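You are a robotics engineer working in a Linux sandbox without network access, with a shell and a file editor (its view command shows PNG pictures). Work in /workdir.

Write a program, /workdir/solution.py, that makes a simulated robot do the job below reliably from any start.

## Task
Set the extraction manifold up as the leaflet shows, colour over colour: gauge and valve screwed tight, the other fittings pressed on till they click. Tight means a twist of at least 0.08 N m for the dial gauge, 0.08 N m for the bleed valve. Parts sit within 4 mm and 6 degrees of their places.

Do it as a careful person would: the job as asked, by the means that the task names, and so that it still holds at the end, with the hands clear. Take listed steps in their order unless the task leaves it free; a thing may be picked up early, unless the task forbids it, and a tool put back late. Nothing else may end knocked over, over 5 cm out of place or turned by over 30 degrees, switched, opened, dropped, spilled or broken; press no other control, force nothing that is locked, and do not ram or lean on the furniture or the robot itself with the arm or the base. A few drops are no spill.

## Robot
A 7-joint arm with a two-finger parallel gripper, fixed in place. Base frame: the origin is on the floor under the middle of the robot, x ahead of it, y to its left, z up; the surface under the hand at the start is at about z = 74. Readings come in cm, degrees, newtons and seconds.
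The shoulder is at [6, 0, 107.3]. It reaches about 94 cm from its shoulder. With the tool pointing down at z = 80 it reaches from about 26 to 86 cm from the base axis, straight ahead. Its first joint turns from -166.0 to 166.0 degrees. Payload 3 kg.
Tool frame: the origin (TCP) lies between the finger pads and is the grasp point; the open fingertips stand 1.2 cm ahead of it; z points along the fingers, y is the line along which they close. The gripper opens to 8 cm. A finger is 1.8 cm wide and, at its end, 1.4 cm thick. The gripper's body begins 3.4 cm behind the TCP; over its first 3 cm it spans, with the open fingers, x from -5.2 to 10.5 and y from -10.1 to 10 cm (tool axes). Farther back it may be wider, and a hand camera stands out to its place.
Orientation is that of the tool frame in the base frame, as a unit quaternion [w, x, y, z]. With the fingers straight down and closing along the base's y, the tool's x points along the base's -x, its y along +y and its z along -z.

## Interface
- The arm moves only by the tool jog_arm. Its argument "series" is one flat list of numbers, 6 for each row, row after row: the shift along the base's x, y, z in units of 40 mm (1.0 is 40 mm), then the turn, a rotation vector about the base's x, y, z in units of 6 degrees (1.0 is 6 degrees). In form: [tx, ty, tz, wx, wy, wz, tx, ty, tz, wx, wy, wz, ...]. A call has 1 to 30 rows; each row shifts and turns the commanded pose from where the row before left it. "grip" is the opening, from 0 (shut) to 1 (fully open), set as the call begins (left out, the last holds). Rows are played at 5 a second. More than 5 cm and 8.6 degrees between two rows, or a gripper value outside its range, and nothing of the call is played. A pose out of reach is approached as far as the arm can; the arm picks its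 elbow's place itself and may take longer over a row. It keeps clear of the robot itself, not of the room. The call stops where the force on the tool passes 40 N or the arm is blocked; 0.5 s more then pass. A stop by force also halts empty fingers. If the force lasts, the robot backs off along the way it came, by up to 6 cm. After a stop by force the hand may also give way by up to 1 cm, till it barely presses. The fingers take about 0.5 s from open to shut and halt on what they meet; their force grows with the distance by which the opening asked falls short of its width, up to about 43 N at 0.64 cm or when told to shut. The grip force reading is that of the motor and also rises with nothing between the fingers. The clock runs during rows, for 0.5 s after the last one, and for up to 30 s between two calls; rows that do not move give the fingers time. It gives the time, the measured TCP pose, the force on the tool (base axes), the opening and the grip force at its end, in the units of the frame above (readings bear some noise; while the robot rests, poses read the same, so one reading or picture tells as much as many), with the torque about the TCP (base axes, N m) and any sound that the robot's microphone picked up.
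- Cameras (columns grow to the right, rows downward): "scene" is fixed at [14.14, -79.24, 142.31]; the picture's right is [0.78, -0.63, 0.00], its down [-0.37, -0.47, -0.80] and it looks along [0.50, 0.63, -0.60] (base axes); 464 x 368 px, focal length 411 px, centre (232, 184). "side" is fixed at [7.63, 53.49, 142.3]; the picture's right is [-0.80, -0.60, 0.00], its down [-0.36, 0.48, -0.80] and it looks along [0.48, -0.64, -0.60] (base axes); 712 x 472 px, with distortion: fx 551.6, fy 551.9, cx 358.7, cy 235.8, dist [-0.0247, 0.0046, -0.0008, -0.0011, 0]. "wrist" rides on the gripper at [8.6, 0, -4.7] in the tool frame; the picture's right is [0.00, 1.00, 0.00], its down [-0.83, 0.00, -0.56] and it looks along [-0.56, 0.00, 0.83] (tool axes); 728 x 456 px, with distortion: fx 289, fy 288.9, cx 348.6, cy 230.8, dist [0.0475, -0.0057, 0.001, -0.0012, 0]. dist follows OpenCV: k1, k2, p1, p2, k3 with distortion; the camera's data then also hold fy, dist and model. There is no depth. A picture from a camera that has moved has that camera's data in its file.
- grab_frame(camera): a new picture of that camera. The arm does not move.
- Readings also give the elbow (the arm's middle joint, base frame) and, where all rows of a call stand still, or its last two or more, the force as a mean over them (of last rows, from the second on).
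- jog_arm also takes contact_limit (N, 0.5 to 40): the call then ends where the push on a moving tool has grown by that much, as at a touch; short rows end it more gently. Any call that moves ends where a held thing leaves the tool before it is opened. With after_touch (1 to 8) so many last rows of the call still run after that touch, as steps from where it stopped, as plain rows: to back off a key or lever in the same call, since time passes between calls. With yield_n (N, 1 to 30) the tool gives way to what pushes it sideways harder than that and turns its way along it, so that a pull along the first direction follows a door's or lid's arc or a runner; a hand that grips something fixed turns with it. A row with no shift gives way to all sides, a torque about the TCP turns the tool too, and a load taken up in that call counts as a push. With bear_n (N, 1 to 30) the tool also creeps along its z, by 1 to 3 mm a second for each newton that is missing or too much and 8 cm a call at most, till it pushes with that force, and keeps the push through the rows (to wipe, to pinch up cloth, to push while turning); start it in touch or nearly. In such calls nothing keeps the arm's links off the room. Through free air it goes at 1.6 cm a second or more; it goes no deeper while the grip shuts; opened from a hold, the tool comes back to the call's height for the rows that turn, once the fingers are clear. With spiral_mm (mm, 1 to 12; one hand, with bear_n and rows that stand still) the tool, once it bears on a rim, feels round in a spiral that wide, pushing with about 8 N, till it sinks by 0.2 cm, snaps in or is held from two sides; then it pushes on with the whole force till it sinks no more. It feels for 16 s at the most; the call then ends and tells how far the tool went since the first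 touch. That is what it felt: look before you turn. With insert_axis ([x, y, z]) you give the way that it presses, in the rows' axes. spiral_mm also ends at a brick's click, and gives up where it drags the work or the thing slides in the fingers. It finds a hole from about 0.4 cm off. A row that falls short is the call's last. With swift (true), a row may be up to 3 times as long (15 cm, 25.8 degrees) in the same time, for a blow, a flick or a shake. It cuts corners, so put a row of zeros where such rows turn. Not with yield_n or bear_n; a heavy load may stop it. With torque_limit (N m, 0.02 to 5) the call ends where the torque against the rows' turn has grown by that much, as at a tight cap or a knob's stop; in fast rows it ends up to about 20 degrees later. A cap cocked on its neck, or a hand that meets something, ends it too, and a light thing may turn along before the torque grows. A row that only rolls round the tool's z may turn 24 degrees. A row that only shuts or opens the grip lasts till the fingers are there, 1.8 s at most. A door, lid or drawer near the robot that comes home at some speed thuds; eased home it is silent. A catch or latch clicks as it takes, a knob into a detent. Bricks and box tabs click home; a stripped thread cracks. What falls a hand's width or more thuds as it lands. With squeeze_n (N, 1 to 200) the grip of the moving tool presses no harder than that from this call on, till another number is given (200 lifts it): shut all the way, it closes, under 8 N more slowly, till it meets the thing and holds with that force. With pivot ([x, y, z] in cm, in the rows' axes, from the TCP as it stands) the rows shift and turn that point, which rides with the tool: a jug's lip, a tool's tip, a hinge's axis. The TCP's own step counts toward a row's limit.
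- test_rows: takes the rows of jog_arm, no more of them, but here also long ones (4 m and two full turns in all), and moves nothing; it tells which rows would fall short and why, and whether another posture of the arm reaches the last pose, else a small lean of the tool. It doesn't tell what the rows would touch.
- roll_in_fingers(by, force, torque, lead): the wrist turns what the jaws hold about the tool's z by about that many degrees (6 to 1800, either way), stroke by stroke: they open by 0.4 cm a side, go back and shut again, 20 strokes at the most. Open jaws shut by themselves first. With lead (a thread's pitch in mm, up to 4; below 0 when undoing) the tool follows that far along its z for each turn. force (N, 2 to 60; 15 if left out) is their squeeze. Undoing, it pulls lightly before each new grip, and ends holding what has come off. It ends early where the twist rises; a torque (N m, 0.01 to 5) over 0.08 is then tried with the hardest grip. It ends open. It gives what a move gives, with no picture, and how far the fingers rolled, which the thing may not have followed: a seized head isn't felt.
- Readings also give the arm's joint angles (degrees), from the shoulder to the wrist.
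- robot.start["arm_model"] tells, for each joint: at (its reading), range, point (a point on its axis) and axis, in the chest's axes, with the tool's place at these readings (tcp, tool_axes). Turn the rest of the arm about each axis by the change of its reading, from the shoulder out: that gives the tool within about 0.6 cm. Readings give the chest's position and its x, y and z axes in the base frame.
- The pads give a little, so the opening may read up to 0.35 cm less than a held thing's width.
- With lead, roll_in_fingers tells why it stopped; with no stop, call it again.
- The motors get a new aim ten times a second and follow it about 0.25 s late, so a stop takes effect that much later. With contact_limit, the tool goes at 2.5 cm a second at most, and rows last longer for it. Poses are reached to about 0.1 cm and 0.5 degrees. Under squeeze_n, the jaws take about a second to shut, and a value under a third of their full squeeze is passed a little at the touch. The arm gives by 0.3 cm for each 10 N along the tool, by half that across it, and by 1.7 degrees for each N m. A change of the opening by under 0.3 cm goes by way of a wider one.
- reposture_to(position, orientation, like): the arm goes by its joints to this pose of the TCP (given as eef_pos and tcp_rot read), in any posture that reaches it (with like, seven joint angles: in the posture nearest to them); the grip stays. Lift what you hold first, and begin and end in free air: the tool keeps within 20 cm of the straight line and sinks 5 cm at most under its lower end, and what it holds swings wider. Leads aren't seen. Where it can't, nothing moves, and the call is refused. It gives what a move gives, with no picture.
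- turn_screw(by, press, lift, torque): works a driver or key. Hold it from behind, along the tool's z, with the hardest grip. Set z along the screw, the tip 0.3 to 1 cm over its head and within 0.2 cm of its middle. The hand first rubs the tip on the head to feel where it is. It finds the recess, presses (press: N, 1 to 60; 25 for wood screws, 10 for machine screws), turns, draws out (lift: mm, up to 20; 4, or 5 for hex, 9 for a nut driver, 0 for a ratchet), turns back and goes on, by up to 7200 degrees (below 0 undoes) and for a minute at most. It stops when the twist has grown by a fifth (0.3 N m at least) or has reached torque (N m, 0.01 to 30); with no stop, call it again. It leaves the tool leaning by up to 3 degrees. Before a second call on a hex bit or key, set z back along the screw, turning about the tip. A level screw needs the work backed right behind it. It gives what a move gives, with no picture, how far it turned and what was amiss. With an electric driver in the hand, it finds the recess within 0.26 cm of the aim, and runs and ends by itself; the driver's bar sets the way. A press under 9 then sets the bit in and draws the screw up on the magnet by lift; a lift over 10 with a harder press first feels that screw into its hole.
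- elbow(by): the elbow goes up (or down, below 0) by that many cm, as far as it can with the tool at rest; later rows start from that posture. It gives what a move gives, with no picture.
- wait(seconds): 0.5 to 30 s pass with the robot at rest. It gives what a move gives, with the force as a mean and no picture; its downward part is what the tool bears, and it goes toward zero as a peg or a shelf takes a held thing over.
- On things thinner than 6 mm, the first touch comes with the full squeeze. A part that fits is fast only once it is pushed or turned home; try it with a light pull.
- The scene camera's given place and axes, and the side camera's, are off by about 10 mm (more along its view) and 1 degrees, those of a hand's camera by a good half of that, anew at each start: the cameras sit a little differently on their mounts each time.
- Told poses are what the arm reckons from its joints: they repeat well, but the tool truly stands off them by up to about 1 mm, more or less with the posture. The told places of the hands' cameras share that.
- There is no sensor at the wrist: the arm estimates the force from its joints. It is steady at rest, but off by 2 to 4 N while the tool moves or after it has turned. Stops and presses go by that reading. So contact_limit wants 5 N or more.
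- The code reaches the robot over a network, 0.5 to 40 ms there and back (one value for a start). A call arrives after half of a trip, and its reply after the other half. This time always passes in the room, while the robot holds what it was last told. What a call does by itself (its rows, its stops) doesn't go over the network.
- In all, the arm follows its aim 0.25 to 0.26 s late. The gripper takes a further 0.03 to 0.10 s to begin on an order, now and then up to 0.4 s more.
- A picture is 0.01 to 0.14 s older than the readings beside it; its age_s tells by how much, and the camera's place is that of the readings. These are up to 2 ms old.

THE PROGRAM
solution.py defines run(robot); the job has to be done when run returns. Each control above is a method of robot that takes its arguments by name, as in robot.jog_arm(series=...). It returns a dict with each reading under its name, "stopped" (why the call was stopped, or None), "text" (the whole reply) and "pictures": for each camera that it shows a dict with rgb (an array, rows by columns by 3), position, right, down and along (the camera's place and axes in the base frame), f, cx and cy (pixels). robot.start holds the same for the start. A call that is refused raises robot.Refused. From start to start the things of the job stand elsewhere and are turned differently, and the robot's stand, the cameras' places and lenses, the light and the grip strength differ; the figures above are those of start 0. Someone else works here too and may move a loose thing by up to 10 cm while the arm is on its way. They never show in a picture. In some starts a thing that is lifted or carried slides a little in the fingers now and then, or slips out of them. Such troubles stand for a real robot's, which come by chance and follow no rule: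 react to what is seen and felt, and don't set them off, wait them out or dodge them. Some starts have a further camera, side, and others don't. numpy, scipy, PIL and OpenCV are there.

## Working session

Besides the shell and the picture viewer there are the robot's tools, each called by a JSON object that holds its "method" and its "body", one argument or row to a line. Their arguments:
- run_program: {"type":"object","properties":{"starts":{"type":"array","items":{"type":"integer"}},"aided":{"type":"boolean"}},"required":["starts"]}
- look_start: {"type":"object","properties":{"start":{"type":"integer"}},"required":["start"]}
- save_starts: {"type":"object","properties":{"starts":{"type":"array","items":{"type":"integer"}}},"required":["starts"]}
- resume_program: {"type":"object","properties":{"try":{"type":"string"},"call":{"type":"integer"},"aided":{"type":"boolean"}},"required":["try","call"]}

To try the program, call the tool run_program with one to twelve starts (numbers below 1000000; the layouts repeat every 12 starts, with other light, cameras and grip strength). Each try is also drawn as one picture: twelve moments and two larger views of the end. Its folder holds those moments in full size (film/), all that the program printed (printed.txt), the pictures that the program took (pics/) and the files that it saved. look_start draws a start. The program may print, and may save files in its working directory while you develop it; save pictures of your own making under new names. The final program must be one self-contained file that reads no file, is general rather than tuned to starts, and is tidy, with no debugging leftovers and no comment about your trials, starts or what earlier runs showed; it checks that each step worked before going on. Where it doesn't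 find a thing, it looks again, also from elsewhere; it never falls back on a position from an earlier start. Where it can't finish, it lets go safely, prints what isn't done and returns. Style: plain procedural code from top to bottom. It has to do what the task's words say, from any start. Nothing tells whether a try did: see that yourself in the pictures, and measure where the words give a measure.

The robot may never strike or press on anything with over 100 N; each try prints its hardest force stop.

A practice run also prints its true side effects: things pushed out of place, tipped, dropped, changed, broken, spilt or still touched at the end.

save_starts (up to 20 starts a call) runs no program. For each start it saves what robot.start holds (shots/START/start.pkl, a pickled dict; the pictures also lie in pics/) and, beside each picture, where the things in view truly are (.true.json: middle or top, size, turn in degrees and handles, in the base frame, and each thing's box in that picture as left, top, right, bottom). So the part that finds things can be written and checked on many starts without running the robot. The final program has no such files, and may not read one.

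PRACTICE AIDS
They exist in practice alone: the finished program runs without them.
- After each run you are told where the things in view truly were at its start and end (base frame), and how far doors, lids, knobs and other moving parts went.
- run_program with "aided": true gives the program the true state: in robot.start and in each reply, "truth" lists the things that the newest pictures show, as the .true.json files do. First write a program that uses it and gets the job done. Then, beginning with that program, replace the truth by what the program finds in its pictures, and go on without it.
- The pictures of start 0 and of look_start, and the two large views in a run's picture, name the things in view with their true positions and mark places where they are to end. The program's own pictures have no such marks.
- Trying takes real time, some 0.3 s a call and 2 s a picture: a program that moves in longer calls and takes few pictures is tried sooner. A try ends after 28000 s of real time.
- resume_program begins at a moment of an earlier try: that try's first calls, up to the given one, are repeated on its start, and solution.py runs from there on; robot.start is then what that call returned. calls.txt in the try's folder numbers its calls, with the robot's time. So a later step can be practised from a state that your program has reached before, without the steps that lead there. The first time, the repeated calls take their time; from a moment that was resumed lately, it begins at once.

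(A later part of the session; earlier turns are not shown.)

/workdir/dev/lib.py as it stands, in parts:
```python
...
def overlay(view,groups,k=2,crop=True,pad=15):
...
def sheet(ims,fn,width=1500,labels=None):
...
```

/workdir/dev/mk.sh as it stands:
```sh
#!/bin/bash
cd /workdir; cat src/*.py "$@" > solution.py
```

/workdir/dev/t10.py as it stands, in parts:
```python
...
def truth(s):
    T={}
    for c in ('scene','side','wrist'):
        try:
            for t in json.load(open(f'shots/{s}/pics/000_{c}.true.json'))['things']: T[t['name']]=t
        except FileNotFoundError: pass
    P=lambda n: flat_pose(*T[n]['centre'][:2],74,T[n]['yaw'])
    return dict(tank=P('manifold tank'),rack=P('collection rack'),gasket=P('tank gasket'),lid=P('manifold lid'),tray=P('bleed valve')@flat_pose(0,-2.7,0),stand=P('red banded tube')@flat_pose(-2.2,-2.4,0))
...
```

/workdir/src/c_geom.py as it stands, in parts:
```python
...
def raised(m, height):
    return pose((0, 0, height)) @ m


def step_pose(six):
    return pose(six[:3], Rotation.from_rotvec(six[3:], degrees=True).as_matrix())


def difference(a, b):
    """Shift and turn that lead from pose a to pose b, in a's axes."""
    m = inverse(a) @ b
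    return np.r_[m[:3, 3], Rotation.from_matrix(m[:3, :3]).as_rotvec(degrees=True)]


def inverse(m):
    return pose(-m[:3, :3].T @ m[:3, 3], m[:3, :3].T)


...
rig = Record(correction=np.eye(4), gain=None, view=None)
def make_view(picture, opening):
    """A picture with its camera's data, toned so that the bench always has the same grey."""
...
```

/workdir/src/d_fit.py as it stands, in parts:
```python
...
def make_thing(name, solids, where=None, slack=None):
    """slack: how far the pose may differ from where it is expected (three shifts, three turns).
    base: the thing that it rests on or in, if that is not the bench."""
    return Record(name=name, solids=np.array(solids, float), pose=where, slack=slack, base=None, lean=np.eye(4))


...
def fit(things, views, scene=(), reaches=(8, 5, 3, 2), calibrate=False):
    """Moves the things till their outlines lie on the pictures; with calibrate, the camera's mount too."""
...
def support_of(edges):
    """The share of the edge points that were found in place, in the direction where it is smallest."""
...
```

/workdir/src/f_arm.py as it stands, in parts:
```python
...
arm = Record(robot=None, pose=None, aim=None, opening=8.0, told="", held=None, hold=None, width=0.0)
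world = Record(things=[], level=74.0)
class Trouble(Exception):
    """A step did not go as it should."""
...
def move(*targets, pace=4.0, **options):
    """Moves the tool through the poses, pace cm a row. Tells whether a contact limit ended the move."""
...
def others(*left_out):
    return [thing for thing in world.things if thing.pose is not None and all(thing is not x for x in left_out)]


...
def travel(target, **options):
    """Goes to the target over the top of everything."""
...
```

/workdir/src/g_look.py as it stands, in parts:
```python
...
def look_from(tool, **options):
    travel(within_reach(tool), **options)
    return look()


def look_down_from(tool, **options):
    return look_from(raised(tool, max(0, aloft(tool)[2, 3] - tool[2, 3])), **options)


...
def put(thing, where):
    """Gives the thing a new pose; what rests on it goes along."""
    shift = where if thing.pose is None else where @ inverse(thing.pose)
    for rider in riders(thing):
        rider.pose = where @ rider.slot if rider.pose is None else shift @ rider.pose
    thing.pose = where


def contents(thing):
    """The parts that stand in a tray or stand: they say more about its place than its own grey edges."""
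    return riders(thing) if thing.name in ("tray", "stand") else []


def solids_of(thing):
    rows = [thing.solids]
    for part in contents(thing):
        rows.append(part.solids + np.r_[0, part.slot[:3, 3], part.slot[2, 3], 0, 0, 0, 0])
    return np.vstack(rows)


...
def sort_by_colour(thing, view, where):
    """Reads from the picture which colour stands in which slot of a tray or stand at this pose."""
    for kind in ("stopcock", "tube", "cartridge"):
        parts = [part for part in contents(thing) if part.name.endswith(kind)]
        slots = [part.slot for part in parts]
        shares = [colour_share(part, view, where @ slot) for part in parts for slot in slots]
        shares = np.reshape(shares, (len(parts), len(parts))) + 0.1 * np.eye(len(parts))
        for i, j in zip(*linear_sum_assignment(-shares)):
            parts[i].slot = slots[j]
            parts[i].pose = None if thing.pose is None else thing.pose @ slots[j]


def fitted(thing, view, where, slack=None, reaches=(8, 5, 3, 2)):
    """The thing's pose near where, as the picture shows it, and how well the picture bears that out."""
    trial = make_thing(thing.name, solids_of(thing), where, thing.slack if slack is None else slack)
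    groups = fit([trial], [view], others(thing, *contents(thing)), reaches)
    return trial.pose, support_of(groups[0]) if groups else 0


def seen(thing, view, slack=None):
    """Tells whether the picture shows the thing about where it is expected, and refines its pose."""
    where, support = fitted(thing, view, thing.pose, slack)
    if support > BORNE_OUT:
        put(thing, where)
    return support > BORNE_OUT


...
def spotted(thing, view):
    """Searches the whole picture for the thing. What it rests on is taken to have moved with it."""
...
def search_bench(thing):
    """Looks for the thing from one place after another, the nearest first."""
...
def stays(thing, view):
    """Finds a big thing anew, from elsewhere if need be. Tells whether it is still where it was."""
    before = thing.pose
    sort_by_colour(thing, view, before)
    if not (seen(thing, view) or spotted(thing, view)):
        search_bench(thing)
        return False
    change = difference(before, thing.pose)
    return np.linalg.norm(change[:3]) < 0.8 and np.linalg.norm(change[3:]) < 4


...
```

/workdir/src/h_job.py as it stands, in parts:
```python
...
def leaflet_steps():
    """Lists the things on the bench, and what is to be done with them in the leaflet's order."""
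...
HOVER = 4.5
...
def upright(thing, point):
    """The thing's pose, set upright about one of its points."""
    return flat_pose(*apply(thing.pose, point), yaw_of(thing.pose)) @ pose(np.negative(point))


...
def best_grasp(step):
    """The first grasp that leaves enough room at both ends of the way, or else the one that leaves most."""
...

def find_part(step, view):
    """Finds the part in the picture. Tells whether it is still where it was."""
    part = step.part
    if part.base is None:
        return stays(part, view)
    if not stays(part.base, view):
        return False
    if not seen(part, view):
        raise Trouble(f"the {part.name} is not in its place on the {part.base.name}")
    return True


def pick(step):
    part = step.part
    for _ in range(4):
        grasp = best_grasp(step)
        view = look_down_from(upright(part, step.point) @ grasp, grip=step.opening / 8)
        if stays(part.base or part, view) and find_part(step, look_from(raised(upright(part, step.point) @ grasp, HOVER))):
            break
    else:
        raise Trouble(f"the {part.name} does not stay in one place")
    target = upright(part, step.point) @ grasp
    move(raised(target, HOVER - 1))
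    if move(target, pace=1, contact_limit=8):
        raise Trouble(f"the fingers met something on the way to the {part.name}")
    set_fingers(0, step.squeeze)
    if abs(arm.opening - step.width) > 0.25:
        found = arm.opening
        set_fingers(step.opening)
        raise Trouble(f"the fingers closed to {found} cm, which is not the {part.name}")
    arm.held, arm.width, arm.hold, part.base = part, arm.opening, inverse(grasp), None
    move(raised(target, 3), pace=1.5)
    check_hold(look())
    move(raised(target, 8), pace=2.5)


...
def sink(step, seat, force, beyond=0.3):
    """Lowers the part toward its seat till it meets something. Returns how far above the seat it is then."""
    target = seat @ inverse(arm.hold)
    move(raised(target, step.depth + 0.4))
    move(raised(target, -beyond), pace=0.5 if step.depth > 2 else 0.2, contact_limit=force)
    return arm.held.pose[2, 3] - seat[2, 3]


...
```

{"method": "run_program", "body": {
  "starts": [0,10],
  "aided": true
}}

```text
start 0: the program ran to its end; ended at 233 s after 93 calls; force stops 0; side effects: none; picture: runs/013_start0/film.png
truly, at the start (base frame, cm): manifold tank middle [61.6, -10.0, 79.7], turned -110.0 degrees; collection rack middle [69.9, 18.8, 78.9], turned -88.0 degrees; tank gasket middle [56.4, 15.0, 74.5], turned -99.0 degrees; manifold lid middle [70.5, -36.2, 77.0], turned -108.0 degrees; red banded tube middle [85.6, 14.4, 78.9], turned -101.0 degrees; yellow banded tube middle [87.2, 23.1, 78.9], turned -101.0 degrees; green banded tube middle [84.8, 10.1, 78.9], turned -101.0 degrees; blue banded tube middle [86.4, 18.8, 78.9], turned -101.0 degrees; dial gauge middle [55.3, -33.6, 77.1], turned -113.0 degrees; bleed valve middle [52.3, -40.8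, 76.9], turned -113.0 degrees; hose nipple middle [50.6, -44.8, 77.4], turned -113.0 degrees; port stopper middle [43.9, -46.8, 76.5], turned -113.0 degrees; port stopper middle [48.9, -48.9, 76.5], turned -113.0 degrees; red stopcock middle [48.6, -34.5, 77.2], turned -113.0 degrees; yellow stopcock middle [45.2, -42.6, 77.2], turned -113.0 degrees; green stopcock middle [50.3, -30.4, 77.2], turned -113.0 degrees
truly, at the end (base frame, cm): manifold tank middle [61.6, -10.0, 79.7], turned -110.0 degrees; collection rack middle [61.8, -10.1, 79.9], turned -110.0 degrees; tank gasket middle [56.4, 15.0, 74.5], turned -99.0 degrees; manifold lid middle [70.5, -36.2, 77.0], turned -108.0 degrees; red banded tube middle [85.6, 14.4, 78.9], turned -101.0 degrees; yellow banded tube middle [87.2, 23.1, 78.9], turned -101.0 degrees; green banded tube middle [84.8, 10.1, 78.9], turned -101.0 degrees; blue banded tube middle [86.4, 18.8, 78.9], turned -101.0 degrees; dial gauge middle [55.3, -33.6, 77.1], turned -113.0 degrees; bleed valve middle [52.3, -40.8, 76.9], turned -113.0 degrees; hose nipple middle [50.6, -44.8, 77.4], turned -113.0 degrees; port stopper middle [43.9, -46.8, 76.5], turned -113.0 degrees; port stopper middle [48.9, -48.9, 76.5], turned -113.0 degrees; red stopcock middle [48.6, -34.5, 77.2], turned -113.0 degrees; yellow stopcock middle [45.2, -42.6, 77.2], turned -113.0 degrees; green stopcock middle [50.3, -30.4, 77.2], turned -113.0 degrees
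Once more: the red tube does not stay in one place.
Once more: the red tube does not stay in one place.
Once more: the red tube does not stay in one place.
Stopped: the red tube could not be put in its place. Not done: red tube, green tube, blue tube, yellow tube, gasket, lid, gauge, valve, nipple, left stopper, right stopper, red stopcock, yellow stopcock, green stopcock, blue stopcock, red cartridge, yellow cartridge, green cartridge, blue cartridge.

start 10: the program ran to its end; ended at 226 s after 93 calls; force stops 0; side effects: none; picture: runs/013_start10/film.png
truly, at the start (base frame, cm): manifold tank middle [61.6, -9.6, 79.7], turned -100.0 degrees; collection rack middle [69.9, 13.5, 78.9], turned -91.0 degrees; tank gasket middle [53.8, 15.4, 74.5], turned -92.0 degrees; manifold lid middle [70.2, -35.1, 77.0], turned -85.0 degrees; red banded tube middle [85.3, 12.7, 78.9], turned -118.0 degrees; yellow banded tube middle [89.5, 20.5, 78.9], turned -118.0 degrees; green banded tube middle [83.2, 8.8, 78.9], turned -118.0 degrees; blue banded tube middle [87.4, 16.6, 78.9], turned -118.0 degrees; dial gauge middle [43.5, -16.0, 77.1], turned -67.0 degrees; bleed valve middle [46.5, -23.2, 76.9], turned -67.0 degrees; hose nipple middle [48.2, -27.2, 77.4], turned -67.0 degrees; port stopper middle [44.9, -33.4, 76.5], turned -67.0 degrees; port stopper middle [49.9, -31.3, 76.5], turned -67.0 degrees; red stopcock middle [39.5, -21.3, 77.2], turned -67.0 degrees; yellow stopcock middle [42.8, -29.5, 77.2], turned -67.0 degrees; green stopcock middle [37.8, -17.3, 77.2], turned -67.0 degrees
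truly, at the end (base frame, cm): manifold tank middle [61.6, -9.6, 79.7], turned -100.0 degrees; collection rack middle [61.7, -9.6, 79.9], turned -100.0 degrees; tank gasket middle [53.8, 15.4, 74.5], turned -92.0 degrees; manifold lid middle [70.2, -35.1, 77.0], turned -85.0 degrees; red banded tube middle [85.3, 12.7, 78.9], turned -118.0 degrees; yellow banded tube middle [89.5, 20.5, 78.9], turned -118.0 degrees; green banded tube middle [83.2, 8.8, 78.9], turned -118.0 degrees; blue banded tube middle [87.4, 16.6, 78.9], turned -118.0 degrees; dial gauge middle [43.5, -16.0, 77.1], turned -67.0 degrees; bleed valve middle [46.5, -23.2, 76.9], turned -67.0 degrees; hose nipple middle [48.2, -27.2, 77.4], turned -67.0 degrees; port stopper middle [44.9, -33.4, 76.5], turned -67.0 degrees; port stopper middle [49.9, -31.3, 76.5], turned -67.0 degrees; red stopcock middle [39.5, -21.3, 77.2], turned -67.0 degrees; yellow stopcock middle [42.8, -29.5, 77.2], turned -67.0 degrees; green stopcock middle [37.8, -17.3, 77.2], turned -67.0 degrees
Once more: the red tube does not stay in one place.
Once more: the red tube does not stay in one place.
Once more: the red tube does not stay in one place.
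Stopped: the red tube could not be put in its place. Not done: red tube, green tube, blue tube, yellow tube, gasket, lid, gauge, valve, nipple, left stopper, right stopper, red stopcock, yellow stopcock, green stopcock, blue stopcock, red cartridge, yellow cartridge, green cartridge, blue cartridge.
```

```bash
cd /workdir && head -70 runs/013_start0/log.txt | cut -c1-200
```

```text
[0|0] calibrated lid
[0|0] search_bench lid
[2|2]    search_ben fit lid 0.99 d [ 0.21  1.02 -0.79 -0.2   0.06  0.16] err [-0.32  0.75 -0.79] yaw 0.2 tilt 0.2/0
[4|4]    g fit lid 0.96 d [ 0.3  -0.18 -0.07 -0.07  0.02 -0.02] err [-0.01  0.62 -0.11] yaw 0.1 tilt 0.1/0
[6|7]    g fit lid 0.98 d [ 0.45  0.1   0.1  -0.09 -0.09 -0.03] err [0.01 0.56 0.02] yaw -0.5 tilt 0.2/0
[8|10]    g fit lid 0.98 d [-0.01 -0.    0.02  0.15  0.02  0.07] err [-0.14  0.07  0.04] yaw -0.2 tilt 0.1/0
[10|12]    g fit lid 0.92 d [ 0.   -0.07 -0.01 -0.15 -0.15 -0.03] err [-0.13  0.02 -0.01] yaw -0.3 tilt 0.4/0
[12|15]    g fit lid 0.94 d [-0.01  0.01 -0.01  0.26 -0.08 -0.07] err [-0.12  0.05 -0.01] yaw -0.3 tilt 0.0/0
[14|17]    g fit lid 0.93 d [-0.01 -0.02 -0.02  0.24  0.02  0.03] err [-0.12  0.01 -0.04] yaw -0.2 tilt 0.0/0
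[14|17]    True [ 0.16  0.   -0.96  0.06 -0.19  0.32] 73.98882516815043
[16|20]    survey fit tank 1.00 d [ 0.1  -0.05  0.05 -0.    0.03 -1.61] err [-0.02  0.03  0.09] yaw 0.4 tilt 0.0/0
[16|20]    survey fit stand 0.33 d [ 0.06 -0.36  0.    0.    0.02 -0.96] 
[16|20]    survey fit leaflet 0.79 d [ 0.31 -0.65 -0.08  0.33 -0.06  0.14] 
[16|20]    survey fit leaflet 0.37 d [-0.07 -0.34 -0.19 -0.03 -0.06  0.12] 
[16|20]    survey fit leaflet 0.27 d [-0.21 -0.15 -0.07  0.07  0.21 -0.4 ] 
[18|26]    survey fit rack 0.98 d [-0.01 -0.13  0.    0.03  0.   -1.14] err [-0.09  0.09 -0.01] yaw -0.1 tilt 0.0/0
[18|26]    survey fit gasket 0.71 d [-0.18 -0.1   0.09  0.01  0.01  0.08] err [-0.09  0.03  0.13] yaw 0.1 tilt 0.0/0
[18|26]    survey fit gasket 0.07 d [ 0.02 -0.21  0.08  0.02 -0.01  0.08] err [-4.36  0.03  0.12] yaw 0.1 tilt 0.0/0
[18|26]    survey fit gasket 0.07 d [-0.02 -0.2   0.08  0.02  0.01  0.04] err [3.3  0.03 0.12] yaw 0.0 tilt 0.0/0
[18|26]    survey fit stand 0.77 d [ 0.02 -0.35  0.06 -0.04  0.07  1.74] 
[18|26]    survey fit stand 0.54 d [-0.13  0.05  0.04 -0.03  0.05  1.77] 
[18|26]    survey fit stand 0.59 d [ 0.    0.06  0.04 -0.02  0.05 -1.01] 
[22|36]    survey fit tray 0.77 d [-0.08 -0.18  0.04  0.02 -0.02 -1.58] 
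[22|36]    survey fit tray 0.09 d [ 0.07  0.22 -0.01  0.   -0.    1.33] 
[22|36]    survey fit tray 0.07 d [-0.11  0.   -0.02  0.    0.01 -1.37] 
[22|36] mount rack
[22|36]   grasp heading 77 lean 0 room 2.88 (0, np.float64(0.0997007177090321))
[24|44]    stays fit rack 0.99 d [ 0.05 -0.09  0.08 -0.08 -0.04  0.11] err [-0.04  0.01  0.07] yaw -0.0 tilt 0.1/0
[26|45]    stays fit rack 0.94 d [ 0.01  0.    0.01 -0.    0.   -0.02] err [-0.03  0.01  0.08] yaw -0.0 tilt 0.1/0
[31|50]    check_hold fit rack 0.88 d [ 0.01 -0.04  0.1  -0.33 -0.01 -0.09] err [-0.01  0.03  0.13] yaw 0.1 tilt 0.2/0
[32|52]   picked w 0.99
[35|55]    stays fit tank 1.00 d [ 0.05  0.07  0.04  0.03 -0.   -0.03] err [0.02 0.1  0.13] yaw 0.4 tilt 0.0/0
[38|58]    check_hold fit rack 0.87 d [-0.   -0.01 -0.01 -0.12  0.11  0.08] err [-0.05  0.04  0.06] yaw 0.4 tilt 0.4/0
[38|58]    bring fit tank 0.00 d [0. 0. 0. 0. 0. 0.] err [0.02 0.1  0.13] yaw 0.4 tilt 0.0/0
[40|64]    jog_arm stopped in row 24: the force on the tool changed by as much as was asked; the commanded pose now lies on the row's line, as far along as the tool got [] F [-0.2, -0.2, -0.9] w 0.99 
[40|64]   sink -0.0 lateral [0.   0.05]
[44|71]    TRUTH rack [61.7, -10.1, 91.5] -110.0 -> [61.8, -10.1, 79.9] -110.0 0
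[44|71]    check_seat fit rack 0.81 d [-0.04  0.13 -0.    0.44  0.12  0.1 ] err [-0.03 -0.03  0.08] yaw 0.5 tilt 0.5/0
[44|71] mount red tube
[44|71]   grasp heading -20 lean 7 room 0.5 (0, 0.3)
[46|73]    stays fit stand 0.37 d [ 0.08 -0.14  0.1  -0.03  0.06 -0.14] 
[46|73]    stays fit stand 0.34 d [ 0.07 -0.12  0.   -0.03  0.12 -0.99] 
[46|73]    stays fit stand 0.17 d [ 0.11 -0.2   0.14 -0.04  0.01 -1.33] 
[46|73]    stays fit stand 0.24 d [ 0.09 -0.12 -0.01  0.   -0.   -0.51] 
[46|73] search_bench stand
[48|81]    search_ben fit stand 0.76 d [-0.    0.03  0.03 -0.04  0.06 -1.26] 
[48|81]    search_ben fit stand 0.54 d [-0.06  0.03  0.02 -0.03  0.03  1.63] 
[48|81]    search_ben fit stand 0.43 d [ 0.23  0.16  0.01 -0.02  0.03  2.17] 
[48|81]   grasp heading -20 lean 7 room 0.5 (0, 0.3)
[50|87]    stays fit stand 0.38 d [ 0.03 -0.09  0.11 -0.05  0.06 -0.13] 
[50|87]    stays fit stand 0.35 d [ 0.1  -0.1   0.13 -0.06  0.05 -1.36] 
[50|87]    stays fit stand 0.25 d [ 0.06 -0.1   0.1  -0.05  0.05 -1.46] 
[50|87]    stays fit stand 0.25 d [ 0.16 -0.09  0.12 -0.01  0.04 -1.4 ] 
[50|87] search_bench stand
[52|94]    search_ben fit stand 0.74 d [-0.12  0.05  0.04 -0.04  0.06 -1.28] 
[52|94]    search_ben fit stand 0.52 d [ 0.28 -0.25  0.02 -0.03  0.04 -1.26] 
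[52|94]    search_ben fit stand 0.42 d [ 0.13  0.18  0.02 -0.02  0.03  2.11] 
[52|94]   grasp heading -20 lean 7 room 0.5 (0, 0.3)
[54|100]    stays fit stand 0.37 d [ 0.04 -0.17  0.08 -0.05  0.05 -0.15] 
[54|100]    stays fit stand 0.33 d [ 0.04 -0.14  0.   -0.05  0.13 -1.06] 
[54|100]    stays fit stand 0.24 d [ 0.11 -0.22  0.09 -0.09  0.06 -1.54] 
[54|100]    stays fit stand 0.24 d [ 0.09 -0.15  0.02 -0.03  0.03 -0.65] 
[54|100] search_bench stand
[56|107]    search_ben fit stand 0.75 d [-0.03  0.06  0.03 -0.04  0.06 -1.22] 
[56|107]    search_ben fit stand 0.55 d [-0.09  0.07  0.02 -0.03  0.04  1.8 ] 
[56|107]    search_ben fit stand 0.42 d [ 0.21  0.17  0.02 -0.02  0.03  2.12] 
[56|107]   grasp heading -20 lean 7 room 0.5 (0, 0.3)
[58|113]    stays fit stand 0.36 d [ 0.05 -0.12  0.12 -0.03  0.03 -0.2 ] 
[58|113]    stays fit stand 0.34 d [ 0.05 -0.15  0.01 -0.03  0.13 -1.  ] 
[58|113]    stays fit stand 0.21 d [ 0.12 -0.23  0.11 -0.07  0.05 -1.48] 
```

```bash
cd /workdir && cat >> dev/log.py <<'EOF'
import pickle as _pk
_STATES=open('states.pkl','wb')
_look=look
def look():
    v=_look()
    _pk.dump((_S.n,dict(things={t.name:(t.pose,t.slot,t.base.name if t.base else None) for t in world.things},held=arm.held.name if arm.held else None,hold=arm.hold,corr=rig.correction,gain=rig.gain,opening=arm.opening,level=world.level,truth=_S.truth)),_STATES); _STATES.flush()
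    return v
EOF
cat >> dev/lib.py <<'EOF'
def load_pic(fn):
    d=json.load(open(fn+'.json')); d['rgb']=cv2.imread(fn+'.png')[...,::-1]; return d
def states(run):
    out={}; f=open(f'runs/{run}/states.pkl','rb')
    try:
        while 1: n,s=pickle.load(f); out[n]=s
    except EOFError: return out
def restore(run,n,S=None):
    s=(S or states(run))[n]; world.things=[]; steps=leaflet_steps(); T={t.name:t for t in world.things}
    for k,(p,sl,b) in s['things'].items(): T[k].pose,T[k].slot,T[k].base=p,sl,T.get(b)
    arm.held=T.get(s['held']); arm.hold=s['hold']; rig.correction=s['corr']; rig.gain=s['gain']; world.level=s['level']
    return make_view(load_pic(f'runs/{run}/pics/{n:03d}_wrist'),s['opening']),T,s['truth']
def show_fit(thing,view,slack=None,k=3,where=None,**kw):
    trial=make_thing(thing.name,solids_of(thing),thing.pose if where is None else where,thing.slack if slack is None else slack)
    g=fit([trial],[view],others(thing,*contents(thing)),**kw)
    print(thing.name,round(support_of(g[0]),2) if g else None,difference(thing.pose,trial.pose))
    return overlay(view,g,k)
EOF
cat > dev/t1.py <<'EOF'
import sys; sys.path.insert(0,'dev')
from lib import *
from t10 import truth
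ims=[]
for s,corr in ((0,[0.16,0,-0.96,0.06,-0.19,0.32]),):
    world.things=[]; leaflet_steps(); T={t.name:t for t in world.things}; rig.correction=step_pose(np.array(corr)); rig.gain=None
    make_view(load_pic(f'runs/013_start{s}/pics/002_wrist'),8)
    v=make_view(load_pic(f'runs/013_start{s}/pics/046_wrist'),2.8)
    put(T['stand'],truth(s)['stand']); sort_by_colour(T['stand'],v,T['stand'].pose)
    ims.append(show_fit(T['stand'],v,k=4))
    for t in contents(T['stand']): show_fit(t,v,(0.05,0.05,0.05,4,4,0.01))
sheet(ims,'v/a.png',1100)
EOF
python3 dev/t1.py
```

```text
stand 0.51 [-0.204  0.108 -0.036  0.009 -0.025  0.276]
red tube None [0. 0. 0. 0. 0. 0.]
green tube None [0. 0. 0. 0. 0. 0.]
blue tube None [0. 0. 0. 0. 0. 0.]
yellow tube None [0. 0. 0. 0. 0. 0.]
red cartridge None [0. 0. 0. 0. 0. 0.]
yellow cartridge None [0. 0. 0. 0. 0. 0.]
green cartridge 0.93 [-0.002  0.001  0.005 -0.451  0.117 -0.   ]
blue cartridge None [0. 0. 0. 0. 0. 0.]
```

View /workdir/v/a.png

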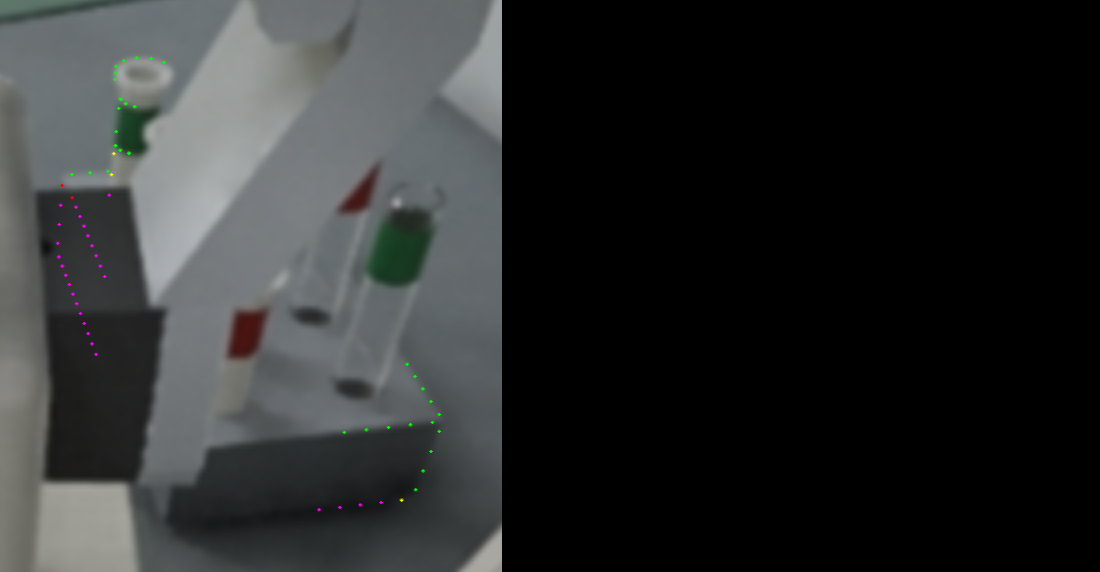

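```bash
cd /workdir && sed -n 43,50p runs/013_start0/calls.txt | cut -c1-220; cat runs/013_start0/pics/046_wrist.json; python3 -c "
import cv2;a=cv2.imread('runs/013_start0/pics/046_wrist.png')[::-1,::-1];b=cv2.imread('runs/013_start0/pics/050_wrist.png')[::-1,::-1];cv2.imwrite('v/a.png',cv2.hconcat([a,b]))"
```

```text
43 70.6 s jog_arm
44 70.6 s grab_frame
45 73.4 s jog_arm
46 73.4 s grab_frame
47 80.8 s jog_arm
48 80.8 s grab_frame
49 87.2 s jog_arm
50 87.2 s grab_frame
{"position": [60.1, -18.6, 100.11], "right": [-0.9421, 0.3353, -0.0042], "down": [0.2741, 0.7773, 0.5662], "along": [0.1931, 0.5323, -0.8243], "f": 289.0, "cx": 348.6, "cy": 230.8, "fy": 288.9, "dist": [0.0475, -0.0057, 0.001, -0.0012, 0], "model": "radial", "age_s": 0.026}[ WARN:0@0.025] global loadsave.cpp:275 findDecoder imread_('runs/013_start0/pics/050_wrist.png'): can't open/read file: check file path/integrity
Traceback (most recent call last):
  File "<string>", line 2, in <module>
    import cv2;a=cv2.imread('runs/013_start0/pics/046_wrist.png')[::-1,::-1];b=cv2.imread('runs/013_start0/pics/050_wrist.png')[::-1,::-1];cv2.imwrite('v/a.png',cv2.hconcat([a,b]))
                                                                               ~~~~~~~~~~~~~~~~~~~~~~~~~~~~~~~~~~~~~~~~~~~~~~~~^^^^^^^^^^^
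TypeError: 'NoneType' object is not subscriptable
```

View /workdir/v/a.png

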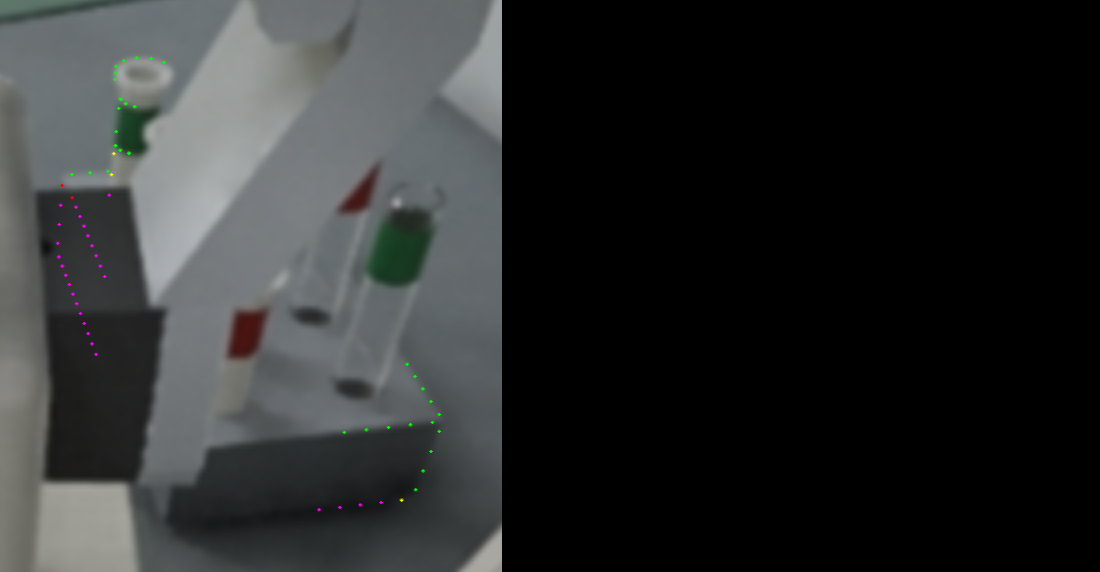

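```bash
cd /workdir && ls runs/013_start0/pics | grep png | tr '\n' ' '; grep -c grab runs/013_start0/calls.txt; grep grab runs/013_start0/calls.txt | awk '{printf $1" "}'; head -5 runs/013_start0/calls.txt; for f in runs/013_start0/pics/0{3,4}*_wrist.json; do echo $f $(cut -c1-40 $f); done
```

```text
000_scene.png 000_side.png 000_wrist.png 002_wrist.png 004_wrist.png 007_wrist.png 009_wrist.png 012_wrist.png 014_wrist.png 016_wrist.png 019_wrist.png 022_wrist.png 025_wrist.png 027_wrist.png 030_wrist.png 032_wrist.png 038_wrist.png 040_wrist.png 043_wrist.png 046_wrist.png 054_wrist.png 056_wrist.png 059_wrist.png 062_wrist.png 065_wrist.png 068_wrist.png 071_wrist.png 074_wrist.png 077_wrist.png 079_wrist.png 082_wrist.png 084_wrist.png 087_wrist.png 089_wrist.png 092_wrist.png 094_wrist.png 097_wrist.png 099_wrist.png 102_wrist.png 104_wrist.png 107_wrist.png 109_wrist.png 112_wrist.png 114_wrist.png 117_wrist.png 42
2 4 6 8 10 12 14 16 18 20 22 24 26 31 33 35 38 44 46 48 50 52 54 56 58 60 62 64 66 68 70 72 74 76 78 80 82 84 86 88 90 92 1 2.0 s jog_arm
2 2.0 s grab_frame
3 4.5 s jog_arm
4 4.6 s grab_frame
5 7.2 s jog_arm
runs/013_start0/pics/030_wrist.json {"position": [71.59, 10.4, 93.84], "righ
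runs/013_start0/pics/032_wrist.json {"position": [71.58, 10.36, 92.18], "rig
runs/013_start0/pics/038_wrist.json {"position": [71.57, 10.32, 90.63], "rig
runs/013_start0/pics/040_wrist.json {"position": [71.64, 10.32, 95.62], "rig
runs/013_start0/pics/043_wrist.json {"position": [45.0, -13.16, 101.48], "ri
runs/013_start0/pics/046_wrist.json {"position": [60.1, -18.6, 100.11], "rig
```

```bash
cd /workdir && python3 - <<'EOF'
s=open('dev/lib.py').read()
s=s.replace("""s=(S or states(run))[n];""","""S=S or states(run); s=S[n]; fn=sorted(glob.glob(f'runs/{run}/pics/*_wrist.png'),key=lambda f:int(f.split('/')[-1].split('_')[0]))[1+list(S).index(n)][:-4];""").replace("load_pic(f'runs/{run}/pics/{n:03d}_wrist')","load_pic(fn)")
open('dev/lib.py','w').write(s)
EOF
sed -i 's/046_wrist/056_wrist/' dev/t1.py; python3 dev/t1.py
```

```text
stand 0.35 [ 0.141 -0.015  0.136 -0.034  0.063  0.584]
red tube 0.8 [-0.001 -0.001  0.005 -0.978 -0.715  0.   ]
green tube 0.82 [-0.001  0.002  0.009 -1.025 -0.251  0.   ]
blue tube 0.75 [-0.002  0.     0.007 -0.76  -1.155  0.   ]
yellow tube 0.52 [-0.004  0.     0.007 -0.391 -2.096  0.   ]
red cartridge 1.0 [-0.034  0.031  0.018 -0.695  3.055  0.   ]
yellow cartridge 1.0 [-0.001 -0.01   0.019 -0.368  1.693 -0.   ]
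green cartridge 0.88 [-0.021 -0.031  0.013 -0.031  1.238 -0.   ]
blue cartridge 0.92 [-0.007 -0.015  0.016 -0.557  2.332 -0.   ]
```

View /workdir/v/a.png

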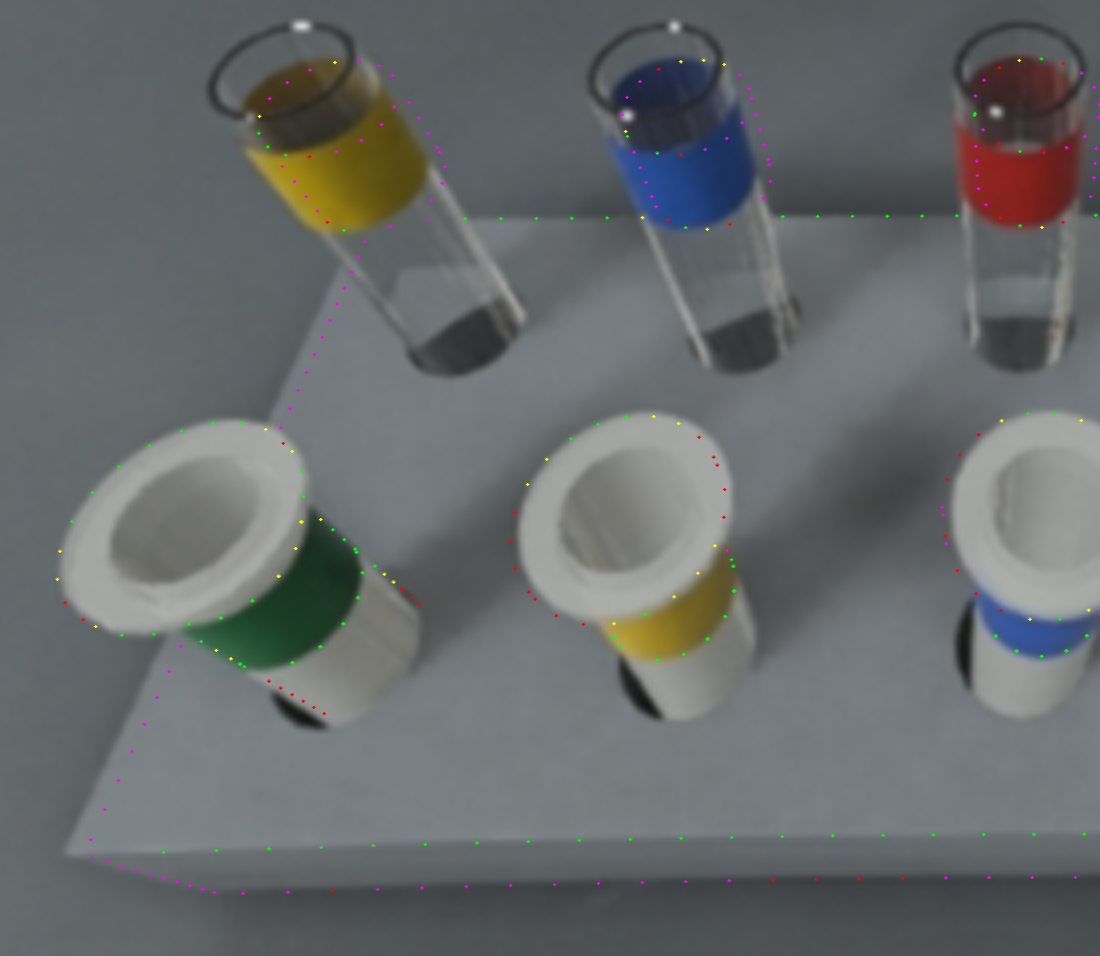

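```bash
cd /workdir && python3 - <<'EOF'
def sub(fn,a,b,cnt=1):
    s=open(fn).read(); assert a in s,(fn,a); open(fn,'w').write(s.replace(a,b,cnt))
sub('src/g_look.py','''            parts[i].slot = slots[j]
            parts[i].pose = None if thing.pose is None else thing.pose @ slots[j]
''','''            if i != j:
                parts[i].slot, parts[i].pose = slots[j], None if thing.pose is None else thing.pose @ slots[j]
''')
sub('src/g_look.py','''    sort_by_colour(thing, view, before)
    if not (seen(thing, view) or spotted(thing, view)):
        search_bench(thing)
        return False
    change = difference(before, thing.pose)
    return np.linalg.norm(change[:3]) < 0.8 and np.linalg.norm(change[3:]) < 4
''','''    if not (seen(thing, view) or spotted(thing, view)):
        search_bench(thing)
    return close(before, thing.pose, 0.8, 4)
''')
sub('src/c_geom.py','''def inverse(m):''','''def close(a, b, distance, angle):
    change = difference(a, b)
    return np.linalg.norm(change[:3]) < distance and np.linalg.norm(change[3:]) < angle


def inverse(m):''')
sub('src/g_look.py','reaches=(8, 5, 3, 2)):','reaches=(10, 6, 4, 3, 2)):')
s=open('src/h_job.py').read()
a=s.index('def find_part'); b=s.index('    target = upright(part, step.point) @ grasp')
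s=s[:a]+'''def still_there(part, view):
    """Finds the part anew. Tells whether it is still where it was."""
    before = part.pose
    if part.base is None:
        return stays(part, view)
    sort_by_colour(part.base, view, part.base.pose)
    seen(part.base, view)
    if seen(part, view):
        return close(before, part.pose, 0.8, 10)
    if stays(part.base, view):
        raise Trouble(f"the {part.name} is not in its place on the {part.base.name}")
    return False


def pick(step):
    part = step.part
    for _ in range(4):
        grasp = best_grasp(step)
        if (still_there(part, look_down_from(upright(part, step.point) @ grasp, grip=step.opening / 8))
                and still_there(part, look_from(raised(upright(part, step.point) @ grasp, HOVER)))):
            break
    else:
        raise Trouble(f"the {part.name} does not stay in one place")
'''+s[b:]
s=s.replace('    move(raised(target, HOVER - 1))\n','    travel(raised(target, HOVER - 1))\n').replace('    move(raised(target, step.depth + 0.4))\n','    travel(raised(target, step.depth + 0.4))\n')
open('src/h_job.py','w').write(s)
EOF
dev/mk.sh dev/log.py
```

```text
(no output)
```

{"method": "run_program", "body": {
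  "starts": [0,10],
  "aided": true
}}

```text
start 0: the program ran to its end; ended at 102 s after 76 calls; force stops 0; side effects: spe tube red is still touched; picture: runs/014_start0/film.png
truly, at the start (base frame, cm): manifold tank middle [61.6, -10.0, 79.7], turned -110.0 degrees; collection rack middle [69.9, 18.8, 78.9], turned -88.0 degrees; tank gasket middle [56.4, 15.0, 74.5], turned -99.0 degrees; manifold lid middle [70.5, -36.2, 77.0], turned -108.0 degrees; red banded tube middle [85.6, 14.4, 78.9], turned -101.0 degrees; yellow banded tube middle [87.2, 23.1, 78.9], turned -101.0 degrees; green banded tube middle [84.8, 10.1, 78.9], turned -101.0 degrees; blue banded tube middle [86.4, 18.8, 78.9], turned -101.0 degrees; dial gauge middle [55.3, -33.6, 77.1], turned -113.0 degrees; bleed valve middle [52.3, -40.8, 76.9], turned -113.0 degrees; hose nipple middle [50.6, -44.8, 77.4], turned -113.0 degrees; port stopper middle [43.9, -46.8, 76.5], turned -113.0 degrees; port stopper middle [48.9, -48.9, 76.5], turned -113.0 degrees; red stopcock middle [48.6, -34.5, 77.2], turned -113.0 degrees; yellow stopcock middle [45.2, -42.6, 77.2], turned -113.0 degrees; green stopcock middle [50.3, -30.4, 77.2], turned -113.0 degrees
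truly, at the end (base frame, cm): manifold tank middle [61.6, -10.0, 79.7], turned -110.0 degrees; collection rack middle [61.8, -10.1, 79.9], turned -110.0 degrees; tank gasket middle [56.4, 15.0, 74.5], turned -99.0 degrees; manifold lid middle [70.5, -36.2, 77.0], turned -108.0 degrees; red banded tube middle [61.5, -5.0, 92.1], turned -127.0 degrees; yellow banded tube middle [87.2, 23.1, 78.9], turned -101.0 degrees; green banded tube middle [84.8, 10.1, 78.9], turned -101.0 degrees; blue banded tube middle [86.4, 18.8, 78.9], turned -101.0 degrees; dial gauge middle [55.3, -33.6, 77.1], turned -113.0 degrees; bleed valve middle [52.3, -40.8, 76.9], turned -113.0 degrees; hose nipple middle [50.6, -44.8, 77.4], turned -113.0 degrees; port stopper middle [43.9, -46.8, 76.5], turned -113.0 degrees; port stopper middle [48.9, -48.9, 76.5], turned -113.0 degrees; red stopcock middle [48.6, -34.5, 77.2], turned -113.0 degrees; yellow stopcock middle [45.2, -42.6, 77.2], turned -113.0 degrees; green stopcock middle [50.3, -30.4, 77.2], turned -113.0 degrees
Once more: the red tube does not go into its hole.
Once more: the red tube does not go into its hole.
Once more: the red tube does not go into its hole.
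Stopped: the red tube could not be put in its place. Not done: red tube, green tube, blue tube, yellow tube, gasket, lid, gauge, valve, nipple, left stopper, right stopper, red stopcock, yellow stopcock, green stopcock, blue stopcock, red cartridge, yellow cartridge, green cartridge, blue cartridge.

start 10: the program ran to its end; ended at 165 s after 128 calls; force stops 0; side effects: none; picture: runs/014_start10/film.png
truly, at the start (base frame, cm): manifold tank middle [61.6, -9.6, 79.7], turned -100.0 degrees; collection rack middle [69.9, 13.5, 78.9], turned -91.0 degrees; tank gasket middle [53.8, 15.4, 74.5], turned -92.0 degrees; manifold lid middle [70.2, -35.1, 77.0], turned -85.0 degrees; red banded tube middle [85.3, 12.7, 78.9], turned -118.0 degrees; yellow banded tube middle [89.5, 20.5, 78.9], turned -118.0 degrees; green banded tube middle [83.2, 8.8, 78.9], turned -118.0 degrees; blue banded tube middle [87.4, 16.6, 78.9], turned -118.0 degrees; dial gauge middle [43.5, -16.0, 77.1], turned -67.0 degrees; bleed valve middle [46.5, -23.2, 76.9], turned -67.0 degrees; hose nipple middle [48.2, -27.2, 77.4], turned -67.0 degrees; port stopper middle [44.9, -33.4, 76.5], turned -67.0 degrees; port stopper middle [49.9, -31.3, 76.5], turned -67.0 degrees; red stopcock middle [39.5, -21.3, 77.2], turned -67.0 degrees; yellow stopcock middle [42.8, -29.5, 77.2], turned -67.0 degrees; green stopcock middle [37.8, -17.3, 77.2], turned -67.0 degrees
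truly, at the end (base frame, cm): manifold tank middle [61.6, -9.6, 79.7], turned -100.0 degrees; collection rack middle [61.8, -9.5, 79.9], turned -100.0 degrees; tank gasket middle [53.8, 15.4, 74.5], turned -92.0 degrees; manifold lid middle [70.2, -35.1, 77.0], turned -85.0 degrees; red banded tube middle [60.7, -4.4, 79.7], turned -100.0 degrees; yellow banded tube middle [89.5, 20.5, 78.9], turned -118.0 degrees; green banded tube middle [59.6, -10.8, 79.7], turned -99.0 degrees; blue banded tube middle [59.0, -13.9, 79.7], turned -100.0 degrees; dial gauge middle [43.5, -16.0, 77.1], turned -67.0 degrees; bleed valve middle [46.5, -23.2, 76.9], turned -67.0 degrees; hose nipple middle [48.2, -27.2, 77.4], turned -67.0 degrees; port stopper middle [44.9, -33.4, 76.5], turned -67.0 degrees; port stopper middle [49.9, -31.3, 76.5], turned -67.0 degrees; red stopcock middle [39.5, -21.3, 77.2], turned -67.0 degrees; yellow stopcock middle [42.8, -29.5, 77.2], turned -67.0 degrees; green stopcock middle [37.8, -17.3, 77.2], turned -67.0 degrees
Once more: the fingers closed to 0.0 cm, which is not the yellow tube.
Once more: the fingers closed to 0.0 cm, which is not the yellow tube.
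Once more: the fingers closed to 0.0 cm, which is not the yellow tube.
Stopped: the yellow tube could not be put in its place. Not done: yellow tube, gasket, lid, gauge, valve, nipple, left stopper, right stopper, red stopcock, yellow stopcock, green stopcock, blue stopcock, red cartridge, yellow cartridge, green cartridge, blue cartridge.
```

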